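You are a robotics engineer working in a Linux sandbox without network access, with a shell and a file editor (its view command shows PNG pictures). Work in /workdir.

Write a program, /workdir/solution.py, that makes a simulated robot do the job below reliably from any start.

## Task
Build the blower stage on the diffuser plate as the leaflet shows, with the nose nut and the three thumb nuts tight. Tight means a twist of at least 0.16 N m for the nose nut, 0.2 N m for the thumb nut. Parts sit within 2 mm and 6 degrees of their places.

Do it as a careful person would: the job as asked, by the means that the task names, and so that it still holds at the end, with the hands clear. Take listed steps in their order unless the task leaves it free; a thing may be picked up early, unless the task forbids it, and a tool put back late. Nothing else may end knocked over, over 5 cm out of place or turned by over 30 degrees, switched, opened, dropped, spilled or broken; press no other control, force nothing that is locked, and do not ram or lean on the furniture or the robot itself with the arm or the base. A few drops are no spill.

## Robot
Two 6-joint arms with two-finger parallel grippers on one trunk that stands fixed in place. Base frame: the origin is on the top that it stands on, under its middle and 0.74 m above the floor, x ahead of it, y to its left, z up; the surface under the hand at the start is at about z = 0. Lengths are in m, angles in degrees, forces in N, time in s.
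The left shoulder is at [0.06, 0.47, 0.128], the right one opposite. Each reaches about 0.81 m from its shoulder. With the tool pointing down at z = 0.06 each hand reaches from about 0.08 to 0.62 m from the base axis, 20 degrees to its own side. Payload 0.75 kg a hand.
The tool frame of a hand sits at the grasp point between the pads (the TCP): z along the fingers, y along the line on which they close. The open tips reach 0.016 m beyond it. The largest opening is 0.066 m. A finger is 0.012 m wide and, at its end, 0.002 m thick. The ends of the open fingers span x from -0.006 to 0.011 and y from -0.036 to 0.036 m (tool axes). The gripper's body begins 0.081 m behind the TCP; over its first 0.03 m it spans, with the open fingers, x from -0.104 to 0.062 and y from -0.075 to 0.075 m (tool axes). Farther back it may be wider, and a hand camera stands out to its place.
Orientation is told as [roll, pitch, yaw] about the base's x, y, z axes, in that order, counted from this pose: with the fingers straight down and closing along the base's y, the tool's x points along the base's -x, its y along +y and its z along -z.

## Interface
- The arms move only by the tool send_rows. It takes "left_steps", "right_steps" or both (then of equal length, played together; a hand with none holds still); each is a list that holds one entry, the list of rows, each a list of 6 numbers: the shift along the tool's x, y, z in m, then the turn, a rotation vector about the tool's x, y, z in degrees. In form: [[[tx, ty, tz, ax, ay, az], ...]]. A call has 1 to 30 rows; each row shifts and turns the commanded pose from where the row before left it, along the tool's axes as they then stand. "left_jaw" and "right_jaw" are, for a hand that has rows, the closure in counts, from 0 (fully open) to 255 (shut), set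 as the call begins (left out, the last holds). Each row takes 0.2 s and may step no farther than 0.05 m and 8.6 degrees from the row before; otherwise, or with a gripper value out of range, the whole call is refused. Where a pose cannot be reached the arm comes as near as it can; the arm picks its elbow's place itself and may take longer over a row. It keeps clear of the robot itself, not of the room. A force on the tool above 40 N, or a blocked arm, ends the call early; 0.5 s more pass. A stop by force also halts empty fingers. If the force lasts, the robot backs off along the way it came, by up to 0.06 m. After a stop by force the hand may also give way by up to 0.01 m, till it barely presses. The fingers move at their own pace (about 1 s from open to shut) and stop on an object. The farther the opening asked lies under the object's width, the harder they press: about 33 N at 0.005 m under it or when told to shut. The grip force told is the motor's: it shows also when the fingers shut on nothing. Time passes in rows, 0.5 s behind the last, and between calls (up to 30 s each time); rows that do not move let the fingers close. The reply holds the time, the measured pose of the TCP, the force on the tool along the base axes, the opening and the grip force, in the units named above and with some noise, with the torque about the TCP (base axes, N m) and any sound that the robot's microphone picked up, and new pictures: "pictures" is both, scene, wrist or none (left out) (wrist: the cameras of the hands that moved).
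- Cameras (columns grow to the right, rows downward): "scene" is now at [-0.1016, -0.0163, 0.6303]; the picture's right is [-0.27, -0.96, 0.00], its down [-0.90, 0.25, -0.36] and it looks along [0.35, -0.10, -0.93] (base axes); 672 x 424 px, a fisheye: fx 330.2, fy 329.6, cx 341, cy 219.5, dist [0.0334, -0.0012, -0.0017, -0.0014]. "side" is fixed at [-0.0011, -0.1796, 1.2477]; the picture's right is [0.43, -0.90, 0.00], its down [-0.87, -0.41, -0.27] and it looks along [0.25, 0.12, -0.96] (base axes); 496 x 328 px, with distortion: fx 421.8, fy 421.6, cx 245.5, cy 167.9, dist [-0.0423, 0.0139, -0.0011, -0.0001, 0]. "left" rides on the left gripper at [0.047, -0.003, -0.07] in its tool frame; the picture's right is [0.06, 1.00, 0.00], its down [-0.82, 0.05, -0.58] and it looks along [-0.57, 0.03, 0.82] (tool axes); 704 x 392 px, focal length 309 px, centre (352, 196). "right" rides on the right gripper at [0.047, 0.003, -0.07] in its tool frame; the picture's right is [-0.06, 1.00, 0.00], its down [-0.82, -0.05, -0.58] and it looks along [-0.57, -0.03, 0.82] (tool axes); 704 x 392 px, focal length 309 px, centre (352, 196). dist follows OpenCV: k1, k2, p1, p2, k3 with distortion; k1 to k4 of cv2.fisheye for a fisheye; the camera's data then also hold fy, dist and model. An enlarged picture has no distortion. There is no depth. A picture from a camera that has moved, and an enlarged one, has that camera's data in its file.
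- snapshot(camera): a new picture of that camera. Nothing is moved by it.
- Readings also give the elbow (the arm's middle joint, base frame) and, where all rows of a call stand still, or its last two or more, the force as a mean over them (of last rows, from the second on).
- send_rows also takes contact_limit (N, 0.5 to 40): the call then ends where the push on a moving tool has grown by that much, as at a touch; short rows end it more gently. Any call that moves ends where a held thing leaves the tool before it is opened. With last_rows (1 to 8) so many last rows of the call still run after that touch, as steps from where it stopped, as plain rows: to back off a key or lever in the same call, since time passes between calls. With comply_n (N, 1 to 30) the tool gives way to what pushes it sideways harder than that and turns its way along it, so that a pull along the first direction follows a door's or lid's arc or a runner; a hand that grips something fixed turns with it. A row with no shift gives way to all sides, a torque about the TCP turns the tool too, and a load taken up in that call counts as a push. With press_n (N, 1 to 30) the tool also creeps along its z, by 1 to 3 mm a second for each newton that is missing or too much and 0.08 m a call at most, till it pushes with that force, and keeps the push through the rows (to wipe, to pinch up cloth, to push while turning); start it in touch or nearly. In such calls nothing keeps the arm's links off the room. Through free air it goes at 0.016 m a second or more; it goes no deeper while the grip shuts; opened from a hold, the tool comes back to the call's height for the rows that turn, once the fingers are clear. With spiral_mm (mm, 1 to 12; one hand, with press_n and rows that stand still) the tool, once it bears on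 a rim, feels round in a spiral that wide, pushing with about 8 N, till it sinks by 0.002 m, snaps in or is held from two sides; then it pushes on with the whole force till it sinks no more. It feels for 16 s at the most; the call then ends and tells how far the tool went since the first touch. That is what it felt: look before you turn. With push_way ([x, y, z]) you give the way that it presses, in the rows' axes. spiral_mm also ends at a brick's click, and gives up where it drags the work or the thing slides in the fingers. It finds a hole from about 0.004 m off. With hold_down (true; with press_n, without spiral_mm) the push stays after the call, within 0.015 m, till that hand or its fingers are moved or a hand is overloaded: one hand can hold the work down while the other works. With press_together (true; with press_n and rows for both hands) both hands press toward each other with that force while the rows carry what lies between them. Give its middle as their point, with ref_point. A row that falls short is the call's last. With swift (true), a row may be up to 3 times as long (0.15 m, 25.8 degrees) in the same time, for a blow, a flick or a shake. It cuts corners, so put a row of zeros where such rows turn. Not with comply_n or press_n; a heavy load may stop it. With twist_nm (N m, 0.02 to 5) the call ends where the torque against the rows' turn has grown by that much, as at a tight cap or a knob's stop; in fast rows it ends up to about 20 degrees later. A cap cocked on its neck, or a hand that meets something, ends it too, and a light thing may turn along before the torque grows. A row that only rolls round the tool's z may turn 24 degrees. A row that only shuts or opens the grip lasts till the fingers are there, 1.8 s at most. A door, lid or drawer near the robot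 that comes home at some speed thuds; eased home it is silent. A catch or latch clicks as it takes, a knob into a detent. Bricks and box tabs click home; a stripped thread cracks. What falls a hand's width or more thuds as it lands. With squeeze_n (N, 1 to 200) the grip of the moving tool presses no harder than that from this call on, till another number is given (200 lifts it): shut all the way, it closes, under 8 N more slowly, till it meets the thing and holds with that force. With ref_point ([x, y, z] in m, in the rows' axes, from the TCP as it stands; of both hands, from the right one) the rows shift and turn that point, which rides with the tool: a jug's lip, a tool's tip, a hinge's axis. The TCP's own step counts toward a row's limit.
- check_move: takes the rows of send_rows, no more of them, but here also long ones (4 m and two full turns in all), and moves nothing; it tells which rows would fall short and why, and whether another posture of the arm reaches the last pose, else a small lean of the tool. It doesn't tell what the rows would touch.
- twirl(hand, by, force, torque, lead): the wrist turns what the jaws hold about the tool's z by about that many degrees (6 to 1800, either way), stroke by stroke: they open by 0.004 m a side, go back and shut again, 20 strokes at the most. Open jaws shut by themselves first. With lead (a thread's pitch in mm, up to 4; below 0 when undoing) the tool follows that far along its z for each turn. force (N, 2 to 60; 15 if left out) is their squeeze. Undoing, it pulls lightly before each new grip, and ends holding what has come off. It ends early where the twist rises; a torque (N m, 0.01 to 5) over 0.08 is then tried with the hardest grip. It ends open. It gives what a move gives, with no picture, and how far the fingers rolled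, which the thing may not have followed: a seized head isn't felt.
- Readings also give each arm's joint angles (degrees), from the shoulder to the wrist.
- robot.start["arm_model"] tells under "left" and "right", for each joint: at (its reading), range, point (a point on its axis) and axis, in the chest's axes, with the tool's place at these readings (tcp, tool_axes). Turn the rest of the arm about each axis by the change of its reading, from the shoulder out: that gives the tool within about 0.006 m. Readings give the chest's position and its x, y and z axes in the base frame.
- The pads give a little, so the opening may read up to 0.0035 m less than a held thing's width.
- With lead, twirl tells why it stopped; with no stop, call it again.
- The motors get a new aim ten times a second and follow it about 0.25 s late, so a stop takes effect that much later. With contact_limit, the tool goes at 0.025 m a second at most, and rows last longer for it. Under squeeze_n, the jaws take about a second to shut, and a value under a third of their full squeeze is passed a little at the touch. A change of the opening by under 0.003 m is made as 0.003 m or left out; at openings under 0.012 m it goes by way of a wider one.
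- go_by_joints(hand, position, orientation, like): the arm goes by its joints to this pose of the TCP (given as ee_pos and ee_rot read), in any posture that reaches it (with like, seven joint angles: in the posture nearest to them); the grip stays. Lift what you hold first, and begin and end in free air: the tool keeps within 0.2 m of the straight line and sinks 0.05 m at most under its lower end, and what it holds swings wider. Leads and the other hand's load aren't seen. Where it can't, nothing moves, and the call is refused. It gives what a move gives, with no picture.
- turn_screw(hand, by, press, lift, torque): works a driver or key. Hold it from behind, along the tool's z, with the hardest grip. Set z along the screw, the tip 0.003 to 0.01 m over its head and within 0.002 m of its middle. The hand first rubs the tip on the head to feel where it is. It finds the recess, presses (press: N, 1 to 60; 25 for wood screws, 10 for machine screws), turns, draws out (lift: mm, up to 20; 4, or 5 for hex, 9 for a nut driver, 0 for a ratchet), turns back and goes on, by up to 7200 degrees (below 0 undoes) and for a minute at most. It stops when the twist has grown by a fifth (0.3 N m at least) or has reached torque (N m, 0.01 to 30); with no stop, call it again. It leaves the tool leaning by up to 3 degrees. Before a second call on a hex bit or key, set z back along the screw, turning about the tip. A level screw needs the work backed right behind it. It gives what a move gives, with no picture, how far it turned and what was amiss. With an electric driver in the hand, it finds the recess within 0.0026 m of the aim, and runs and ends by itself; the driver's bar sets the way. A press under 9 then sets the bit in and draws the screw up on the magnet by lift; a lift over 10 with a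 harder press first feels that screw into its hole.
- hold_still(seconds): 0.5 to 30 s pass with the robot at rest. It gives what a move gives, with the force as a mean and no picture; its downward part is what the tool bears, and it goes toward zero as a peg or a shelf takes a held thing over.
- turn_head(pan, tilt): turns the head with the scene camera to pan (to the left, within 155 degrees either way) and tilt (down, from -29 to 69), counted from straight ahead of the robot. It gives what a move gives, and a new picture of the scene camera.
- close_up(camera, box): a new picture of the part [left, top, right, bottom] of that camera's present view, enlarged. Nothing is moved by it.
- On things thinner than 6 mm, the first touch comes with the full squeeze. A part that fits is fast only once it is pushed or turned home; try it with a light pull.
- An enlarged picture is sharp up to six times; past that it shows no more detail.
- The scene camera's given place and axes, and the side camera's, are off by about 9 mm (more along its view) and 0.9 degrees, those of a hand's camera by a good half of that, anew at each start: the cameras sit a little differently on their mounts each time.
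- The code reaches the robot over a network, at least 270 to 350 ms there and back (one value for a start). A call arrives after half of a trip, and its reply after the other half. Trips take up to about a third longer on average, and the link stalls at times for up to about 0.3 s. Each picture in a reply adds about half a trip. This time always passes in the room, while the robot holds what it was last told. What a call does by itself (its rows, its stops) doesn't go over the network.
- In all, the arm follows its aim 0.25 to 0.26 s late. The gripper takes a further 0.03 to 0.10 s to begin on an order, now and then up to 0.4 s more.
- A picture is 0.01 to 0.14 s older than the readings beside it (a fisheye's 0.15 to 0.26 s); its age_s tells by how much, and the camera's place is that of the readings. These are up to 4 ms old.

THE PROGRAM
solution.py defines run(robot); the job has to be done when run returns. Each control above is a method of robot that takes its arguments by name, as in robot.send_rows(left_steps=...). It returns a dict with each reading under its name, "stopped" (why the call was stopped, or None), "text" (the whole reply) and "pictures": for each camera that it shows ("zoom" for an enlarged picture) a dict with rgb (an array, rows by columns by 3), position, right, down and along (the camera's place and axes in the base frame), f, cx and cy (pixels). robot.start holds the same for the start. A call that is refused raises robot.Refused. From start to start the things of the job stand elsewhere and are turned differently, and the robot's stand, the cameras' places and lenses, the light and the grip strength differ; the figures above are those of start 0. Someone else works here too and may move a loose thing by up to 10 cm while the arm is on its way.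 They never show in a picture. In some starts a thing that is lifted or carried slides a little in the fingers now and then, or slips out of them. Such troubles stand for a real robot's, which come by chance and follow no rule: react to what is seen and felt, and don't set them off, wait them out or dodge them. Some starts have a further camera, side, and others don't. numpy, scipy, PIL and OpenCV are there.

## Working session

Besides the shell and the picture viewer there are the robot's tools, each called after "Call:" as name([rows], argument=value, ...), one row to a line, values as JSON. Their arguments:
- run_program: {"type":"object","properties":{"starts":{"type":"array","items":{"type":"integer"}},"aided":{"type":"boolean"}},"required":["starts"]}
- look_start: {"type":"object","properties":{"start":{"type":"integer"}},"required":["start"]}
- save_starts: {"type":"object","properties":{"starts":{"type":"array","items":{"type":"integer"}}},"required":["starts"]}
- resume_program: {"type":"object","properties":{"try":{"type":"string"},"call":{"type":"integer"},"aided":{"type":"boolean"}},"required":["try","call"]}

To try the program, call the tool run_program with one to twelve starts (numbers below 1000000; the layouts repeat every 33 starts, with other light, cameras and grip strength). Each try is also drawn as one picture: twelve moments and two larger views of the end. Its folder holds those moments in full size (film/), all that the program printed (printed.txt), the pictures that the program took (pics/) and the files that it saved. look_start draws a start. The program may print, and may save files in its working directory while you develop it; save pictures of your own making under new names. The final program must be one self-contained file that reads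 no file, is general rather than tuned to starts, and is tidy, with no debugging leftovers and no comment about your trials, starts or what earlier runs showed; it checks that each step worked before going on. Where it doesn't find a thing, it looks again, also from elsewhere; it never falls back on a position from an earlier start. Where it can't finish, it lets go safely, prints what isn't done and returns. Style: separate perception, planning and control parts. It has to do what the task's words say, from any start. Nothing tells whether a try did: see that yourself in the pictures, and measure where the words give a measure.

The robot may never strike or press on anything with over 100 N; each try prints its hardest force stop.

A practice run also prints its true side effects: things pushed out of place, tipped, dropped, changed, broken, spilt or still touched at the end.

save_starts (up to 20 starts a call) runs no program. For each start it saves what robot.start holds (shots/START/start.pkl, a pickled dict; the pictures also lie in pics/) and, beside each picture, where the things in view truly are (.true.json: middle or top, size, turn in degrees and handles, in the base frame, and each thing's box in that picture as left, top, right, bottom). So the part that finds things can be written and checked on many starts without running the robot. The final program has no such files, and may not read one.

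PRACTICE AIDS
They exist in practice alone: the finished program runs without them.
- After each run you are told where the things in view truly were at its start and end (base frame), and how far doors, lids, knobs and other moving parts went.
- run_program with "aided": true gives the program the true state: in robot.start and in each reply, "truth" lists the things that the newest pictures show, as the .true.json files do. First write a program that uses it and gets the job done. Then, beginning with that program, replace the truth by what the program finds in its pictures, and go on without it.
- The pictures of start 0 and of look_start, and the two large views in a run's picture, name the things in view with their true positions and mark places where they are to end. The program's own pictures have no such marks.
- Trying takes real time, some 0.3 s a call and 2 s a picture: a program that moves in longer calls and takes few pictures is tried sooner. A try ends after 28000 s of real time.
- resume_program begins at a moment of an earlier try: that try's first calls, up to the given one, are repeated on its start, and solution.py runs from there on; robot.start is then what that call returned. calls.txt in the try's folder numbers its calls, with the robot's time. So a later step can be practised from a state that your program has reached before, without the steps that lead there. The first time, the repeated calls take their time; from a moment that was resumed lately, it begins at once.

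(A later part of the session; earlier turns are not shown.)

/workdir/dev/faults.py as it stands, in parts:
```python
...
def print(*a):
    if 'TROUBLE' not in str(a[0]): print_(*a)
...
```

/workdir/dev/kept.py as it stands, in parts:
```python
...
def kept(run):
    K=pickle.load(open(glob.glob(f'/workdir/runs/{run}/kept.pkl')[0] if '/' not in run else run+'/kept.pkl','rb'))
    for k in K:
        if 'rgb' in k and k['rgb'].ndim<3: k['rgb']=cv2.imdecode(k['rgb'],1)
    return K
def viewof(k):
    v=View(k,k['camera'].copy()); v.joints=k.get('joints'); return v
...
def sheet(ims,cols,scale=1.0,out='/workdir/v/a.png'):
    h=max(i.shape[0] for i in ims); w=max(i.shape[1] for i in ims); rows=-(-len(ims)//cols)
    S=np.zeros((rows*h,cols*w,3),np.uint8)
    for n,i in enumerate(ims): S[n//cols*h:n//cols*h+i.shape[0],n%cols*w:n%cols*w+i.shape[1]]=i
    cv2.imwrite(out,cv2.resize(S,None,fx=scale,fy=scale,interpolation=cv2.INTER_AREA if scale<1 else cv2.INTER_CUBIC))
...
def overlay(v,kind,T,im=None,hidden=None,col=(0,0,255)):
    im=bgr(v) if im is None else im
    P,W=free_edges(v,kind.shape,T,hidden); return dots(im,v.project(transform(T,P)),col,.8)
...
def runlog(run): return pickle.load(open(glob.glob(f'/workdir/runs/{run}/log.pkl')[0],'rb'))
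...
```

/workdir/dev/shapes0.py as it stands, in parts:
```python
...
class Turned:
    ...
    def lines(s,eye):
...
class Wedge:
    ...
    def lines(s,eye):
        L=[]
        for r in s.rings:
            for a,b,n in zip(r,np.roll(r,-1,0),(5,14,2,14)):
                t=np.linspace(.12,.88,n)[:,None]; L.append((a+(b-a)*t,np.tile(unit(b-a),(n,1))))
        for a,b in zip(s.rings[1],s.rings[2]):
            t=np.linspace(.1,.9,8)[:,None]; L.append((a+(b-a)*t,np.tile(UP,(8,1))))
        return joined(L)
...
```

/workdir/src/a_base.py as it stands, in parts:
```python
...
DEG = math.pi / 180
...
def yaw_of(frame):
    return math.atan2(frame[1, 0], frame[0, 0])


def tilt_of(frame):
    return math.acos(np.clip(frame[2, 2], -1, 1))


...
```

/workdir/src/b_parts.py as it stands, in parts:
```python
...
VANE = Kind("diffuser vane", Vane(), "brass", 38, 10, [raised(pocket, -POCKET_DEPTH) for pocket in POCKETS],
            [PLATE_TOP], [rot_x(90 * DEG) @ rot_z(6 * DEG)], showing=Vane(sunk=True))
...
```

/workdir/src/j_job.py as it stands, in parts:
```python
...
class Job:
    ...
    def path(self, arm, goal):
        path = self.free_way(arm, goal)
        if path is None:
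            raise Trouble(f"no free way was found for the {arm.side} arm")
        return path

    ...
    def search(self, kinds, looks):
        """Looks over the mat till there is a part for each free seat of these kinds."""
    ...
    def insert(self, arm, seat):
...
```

View /workdir/runs/046_start131/film.png

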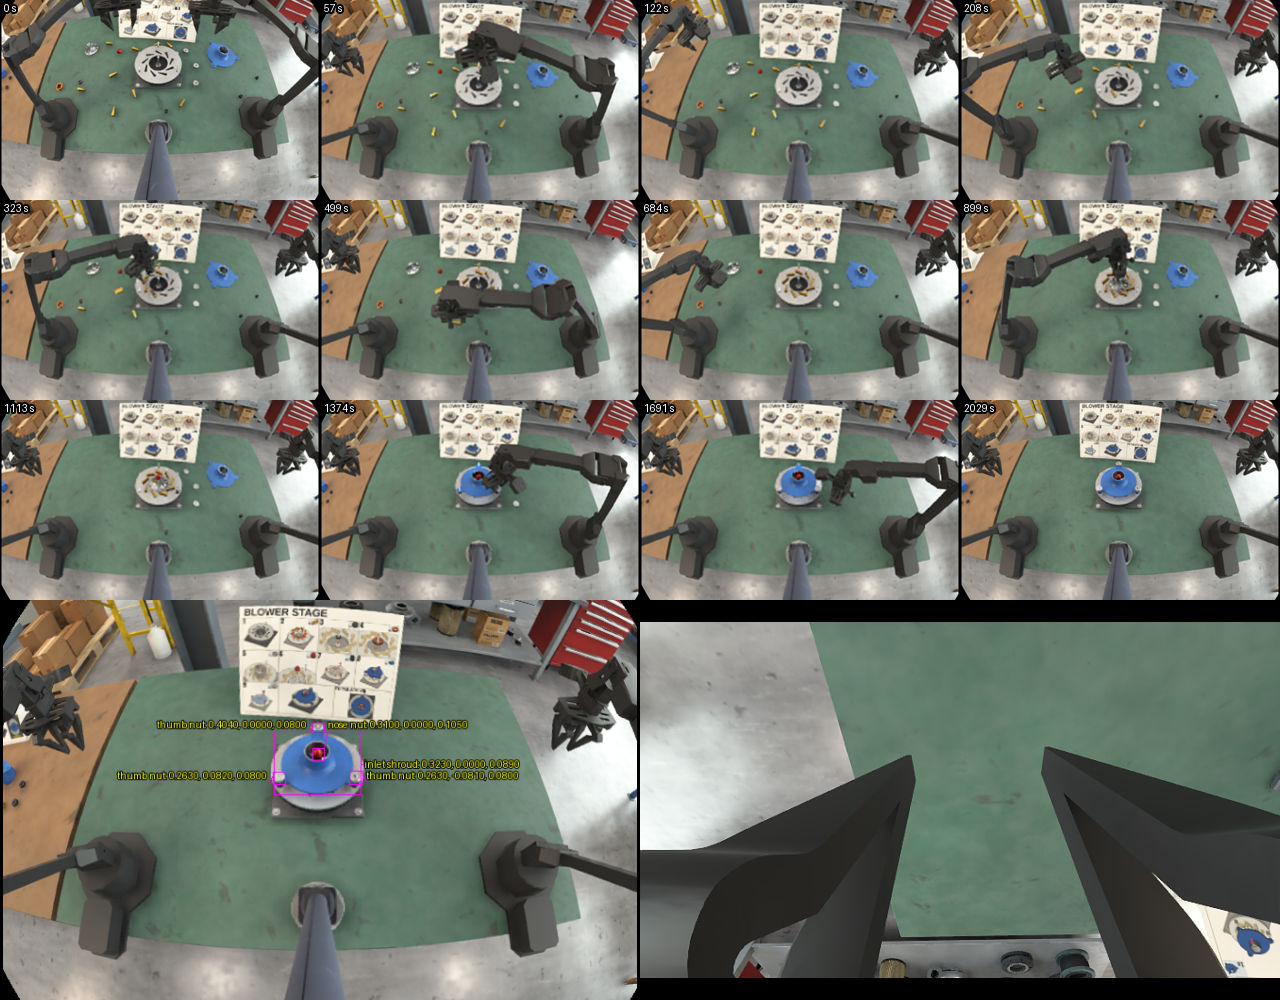

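```bash
cd /workdir && cat > /tmp/t131.py <<'E'
import sys,re; sys.path.insert(0,'/workdir/dev')
exec(open('/workdir/dev/kept.py').read())
L=runlog('046_start131')
for n in list(range(949,963))+list(range(966,981)):
    name,k,r=L[n]
    if 'right_ee_pos' in r: print(n,name,len(k.get('right_steps',[[]])[0]),k.get('right_jaw'),r['right_ee_pos'],r['right_joint angles'][1:4:2],r['right_opening'],r['right_wrist_force'],(r.get('stopped') or '')[:40])
A=[]
for f in sorted(glob.glob('/workdir/runs/04[236]_start*/lines.txt')):
    T=open(f).read().splitlines()
    for a,b in zip(T,T[1:]):
        m=re.search(r'sink .*-> \[\s*(\S+)\s+(\S+)\s+(\S+).* aim (\S+)',a)
        if m and (b.lstrip().startswith('r ') or 'TROUBLE' in b) and float(m.group(4)) in(-15.5,-7.1): A.append((float(m.group(4)),float(m.group(3))-float(m.group(4))-4,f.split('/')[-2]))
for aim in(-15.5,-7.1):
    print(aim,len([1 for a in A if a[0]==aim]),sorted((round(a[1],1),a[2]) for a in A if a[0]==aim)[:8],np.percentile([a[1] for a in A if a[0]==aim],[10,50,90,100]))
E
python3 /tmp/t131.py; sed -n 99,101p runs/046_start137/lines.txt >/dev/null; python3 - <<'E'
exec(open('/workdir/dev/kept.py').read())
K=kept('046_start137'); print([(t,round(tilt_of(f)/DEG),round(yaw_of(f)/DEG),round(s,2)) for t,k,f,s in K[76]['fits']])
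ims=[]
for i in (76,77):
    v=viewof(K[i]); f=max(K[i]['fits'],key=lambda f:f[3]); ims.append(overlay(v,VANE,f[2]))
sheet(ims,2,1)
E
```

```text
949 send_rows 3 None [0.4016, -0.004, 0.1101] [47.0, 39.1] 0.025 [-2.8, -3.1, 6.8] 
950 send_rows 29 None [0.4021, -0.0012, 0.1001] [48.4, 38.5] 0.0253 [-3.6, -4.0, -0.4] 
952 send_rows 1 None [0.4029, -0.0007, 0.0982] [48.5, 38.6] 0.0253 [-7.6, -9.8, 2.9] 
953 send_rows 1 None [0.4029, -0.0006, 0.0982] [48.9, 37.9] 0.025 [-10.2, -13.7, 0.4] 
954 send_rows 1 None [0.403, -0.0005, 0.0974] [48.9, 38.0] 0.025 [2.8, 5.1, 12.1] 
955 send_rows 1 None [0.403, -0.0003, 0.0967] [48.9, 38.1] 0.0253 [5.0, 6.8, 13.6] 
956 send_rows 1 None [0.4031, -0.0002, 0.0962] [49.3, 37.5] 0.025 [-8.1, -12.2, 5.0] 
957 send_rows 1 None [0.4031, -0.0002, 0.0962] [49.4, 37.4] 0.025 [-2.2, -2.7, 11.0] 
958 send_rows 1 None [0.4032, -0.0003, 0.0904] [49.4, 38.4] 0.025 [5.9, 8.8, 12.7] 
959 send_rows 16 255 [0.4076, -0.0255, 0.0826] [49.6, 39.4] 0.0 [-0.5, -1.8, 1.6] stopped in row 16 (right hand): the forc
960 hold_still 0 None [0.4083, -0.0255, 0.0825] [49.6, 39.4] 0.0 [1.5, -0.3, 4.2] 
961 go_by_joints 0 None [0.4084, -0.0255, 0.0825] [49.6, 39.4] 0.0 [5.3, 5.7, 3.5] 
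962 send_rows 1 116 [0.4092, -0.0258, 0.082] [49.6, 39.6] 0.036 [2.9, 3.3, 0.3] 
966 send_rows 1 108 [0.3559, -0.0512, 0.1639] [14.9, 86.2] 0.039 [2.9, 3.6, -2.1] 
967 send_rows 25 None [0.401, -0.0015, 0.1053] [47.6, 39.0] 0.039 [2.1, 1.8, 3.0] 
968 go_by_joints 0 None [0.4009, -0.0023, 0.1011] [47.8, 39.5] 0.039 [2.6, 2.7, 4.3] 
969 send_rows 2 120 [0.401, -0.0027, 0.0965] [47.8, 40.3] 0.035 [4.0, 4.7, 3.6] 
970 send_rows 16 255 [0.4035, 0.0001, 0.0964] [48.1, 39.8] 0.025 [7.9, 10.4, 2.1] 
971 send_rows 16 120 [0.4025, -0.0047, 0.092] [48.1, 40.5] 0.0348 [4.4, 7.9, 2.8] 
972 send_rows 3 None [0.4007, -0.0014, 0.1006] [47.5, 40.0] 0.0348 [11.3, 15.0, 1.7] 
973 go_by_joints 0 None [0.4001, -0.002, 0.1011] [47.3, 40.4] 0.0348 [11.0, 15.0, 1.7] 
974 send_rows 1 None [0.4007, -0.0017, 0.0969] [47.7, 40.4] 0.0348 [-2.2, -2.9, 2.2] 
975 send_rows 1 None [0.4016, -0.0013, 0.0971] [48.1, 39.6] 0.0348 [-3.1, -4.3, -2.0] 
976 send_rows 1 None [0.401, -0.0025, 0.0972] [48.1, 39.5] 0.0348 [-2.3, -3.9, -1.5] 
977 send_rows 16 255 [0.3878, 0.0069, 0.1] [47.5, 40.2] 0.0 [3.4, 5.6, 2.8] stopped in row 16 (right hand): the held
978 hold_still 0 None [0.3878, 0.007, 0.0999] [47.5, 40.2] 0.0 [3.6, 5.0, 2.7] 
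979 go_by_joints 0 None [0.3876, 0.0068, 0.0999] [47.5, 40.2] 0.0 [-5.4, -7.2, -4.4] 
980 send_rows 1 116 [0.3762, 0.0143, 0.1023] [47.5, 39.8] 0.035 [-11.6, -7.3, -3.0] 
-15.5 99 [(-8.9, '046_start131'), (-1.2, '042_start70'), (-0.7, '043_start116'), (-0.6, '042_start67'), (-0.6, '042_start76'), (-0.5, '042_start72'), (-0.5, '042_start74'), (-0.5, '043_start114')] [-0.5 -0.1  0.4  4.2]
-7.1 38 [(-2.6, '042_start80'), (-2.3, '046_start132'), (-1.8, '043_start124'), (-1.7, '046_start129'), (-1.7, '046_start135'), (-1.6, '042_start70'), (-1.6, '042_start77'), (-1.6, '043_start118')] [-1.7  -1.    0.03  0.5 ]
[('rest', 0, -59, np.float64(0.35)), ('rest', 0, -53, np.float64(0.24)), ('rest', 0, 133, np.float64(0.69)), ('rest', 90, 117, np.float64(0.16)), ('rest', 0, 133, np.float64(0.65))]
```

View /workdir/v/a.png

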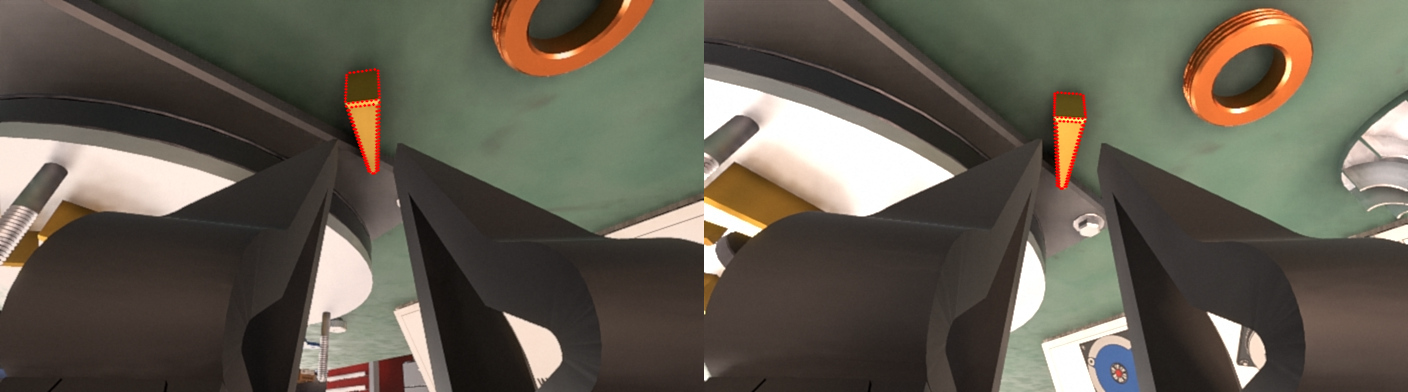

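```bash
cd /workdir; ls; wc -l src/*.py; grep -n "def start_thread" -A75 src/j_job.py
```

```text
__pycache__
bak
build.sh
dev
mont.py
pics
runs
shots
solution.py
src
start0
v
   137 src/a_base.py
   257 src/b_parts.py
   131 src/c_kin.py
   318 src/d_see.py
   295 src/e_map.py
   118 src/f_stray.py
   446 src/g_plan.py
   256 src/h_ctrl.py
   594 src/j_job.py
  2552 total
394:    def start_thread(self, arm, seat, nut):
395-        """Presses the nut in the hand onto its thread and gives it the first stroke, till it has caught."""
396-        kind, start = nut.kind, seat[2, 3] + nut.kind.travel
397-        for _ in range(4):
398-            self.enter(arm, seat)
399-            if arm.sink(self.load[1], start - 4 * MM, 0, 5) < start + 5 * MM:
400-                load, self.load = self.load, None
401-                self.slack, self.turns = nut, THREAD_TURNS - STROKE / math.pi
402-                self.bench.seated.append(nut)
403-                arm.roll(0, STROKE)
404-                if arm.holds_fast():
405-                    return
406-                self.bench.seated.remove(nut)
407-                self.load, self.slack = load, None
408-                arm.roll(0, -STROKE)
409-            self.back_off(arm)
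410-        raise Trouble(f"the {kind.name} did not catch its thread")
411-
412-    def on_thread(self):
413-        """The nut that is not tight yet, where it stands now."""
414-        return Part(self.slack.kind, raised(self.slack.frame, self.turns * self.slack.kind.thread[0]))
415-
416-    def regrip(self, arm, kind, place):
417-        """Opens the fingers, winds the hand back, and brings it round a nut with its axis on the nut's."""
418-        stance, held = stance_at(arm.model, kind, place), coaxial(kind)
419-
420-        def astray():
421-            sunk = (arm.tool @ held)[2, 3] < place[2] - 2.5 * MM
422-            return sunk or arm.tool[:3, 2] @ stance[:3, 2] < math.cos(2.5 * DEG)
423-
424-        arm.roll(kind.width + 9 * MM, -STROKE)
425-        for _ in range(3):
426-            if astray():
427-                over = backed(arm.model, arm.reach(stance), 8 * MM)
428-                arm.follow([above(arm.model, arm.joints, 10 * MM), over], rest=0)
429-                arm.affirm()
430-            arm.sink(held, place[2], 1.2 * MM, 3)
431-            frame = arm.tool @ held
432-            arm.line_up(held, pose(frame[:3, :3], [*place[:2], frame[2, 3]]), 0.6 * MM)
433-            if not astray() and (arm.tool @ held)[2, 3] < place[2] + 3 * MM:
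434-                return
435-
436-    def feel_round(self, arm, kind, place, twists):
437-        """Turns a nut by short steps and notes the twist after each, till it is tight or the fingers creep off it."""
438-        while arm.joints[5] < STROKE - 16 * DEG and not is_tight(kind, twists):
439-            bearing_on = sum(twist > 0.09 for twist in twists[-6:]) > 0
440-            arm.roll(0, arm.joints[5] + (6 if bearing_on else 16) * DEG)
441-            twists.append(arm.twist)
442-            if not -0.5 * MM < transform(inverse(arm.tool), place)[0] < 6 * MM:
443-                return
444-
445-    def screw(self, arm):
446-        """Runs the nut that has caught down its thread by whole strokes, and feels its way through the last turn."""
447-        nut, kind, twists = self.slack, self.slack.kind, []
448-        for _ in range(12):
449-            place = self.on_thread().frame[:3, 3]
450-            self.regrip(arm, kind, place)
451-            if self.turns > STROKE / math.pi + 0.5:
452-                self.turns -= STROKE / math.pi
453-                arm.roll(0, STROKE)
454-            else:
455-                self.feel_round(arm, kind, place, twists)
456-                self.turns = max(0, self.turns - (arm.joints[5] + STROKE) / (2 * math.pi))
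457-            if abs(arm.opening - kind.width) > 4 * MM:
458-                raise Trouble(f"the fingers came off the {kind.name}")
459-            if is_tight(kind, twists):
460-                self.slack = None
461-                return self.leave(arm, nut)
462-        raise Trouble(f"the {kind.name} did not get tight")
463-
464-    def screw_on(self, arm):
465-        """Goes back to the nut that is not tight yet, if it is still on its thread."""
466-        nut = self.on_thread()
467-        if not self.inspect(arm, nut, 0.25):
468-            self.bench.seated.remove(self.slack)
469-            self.bench.tumbled.add(nut.kind)
```

```bash
cd /workdir; cat build.sh
```

```text
#!/bin/bash
# ./build.sh [dev files...]  -> solution.py
cd /workdir; cat src/*.py "$@" > solution.py; python3 -m py_compile solution.py
```

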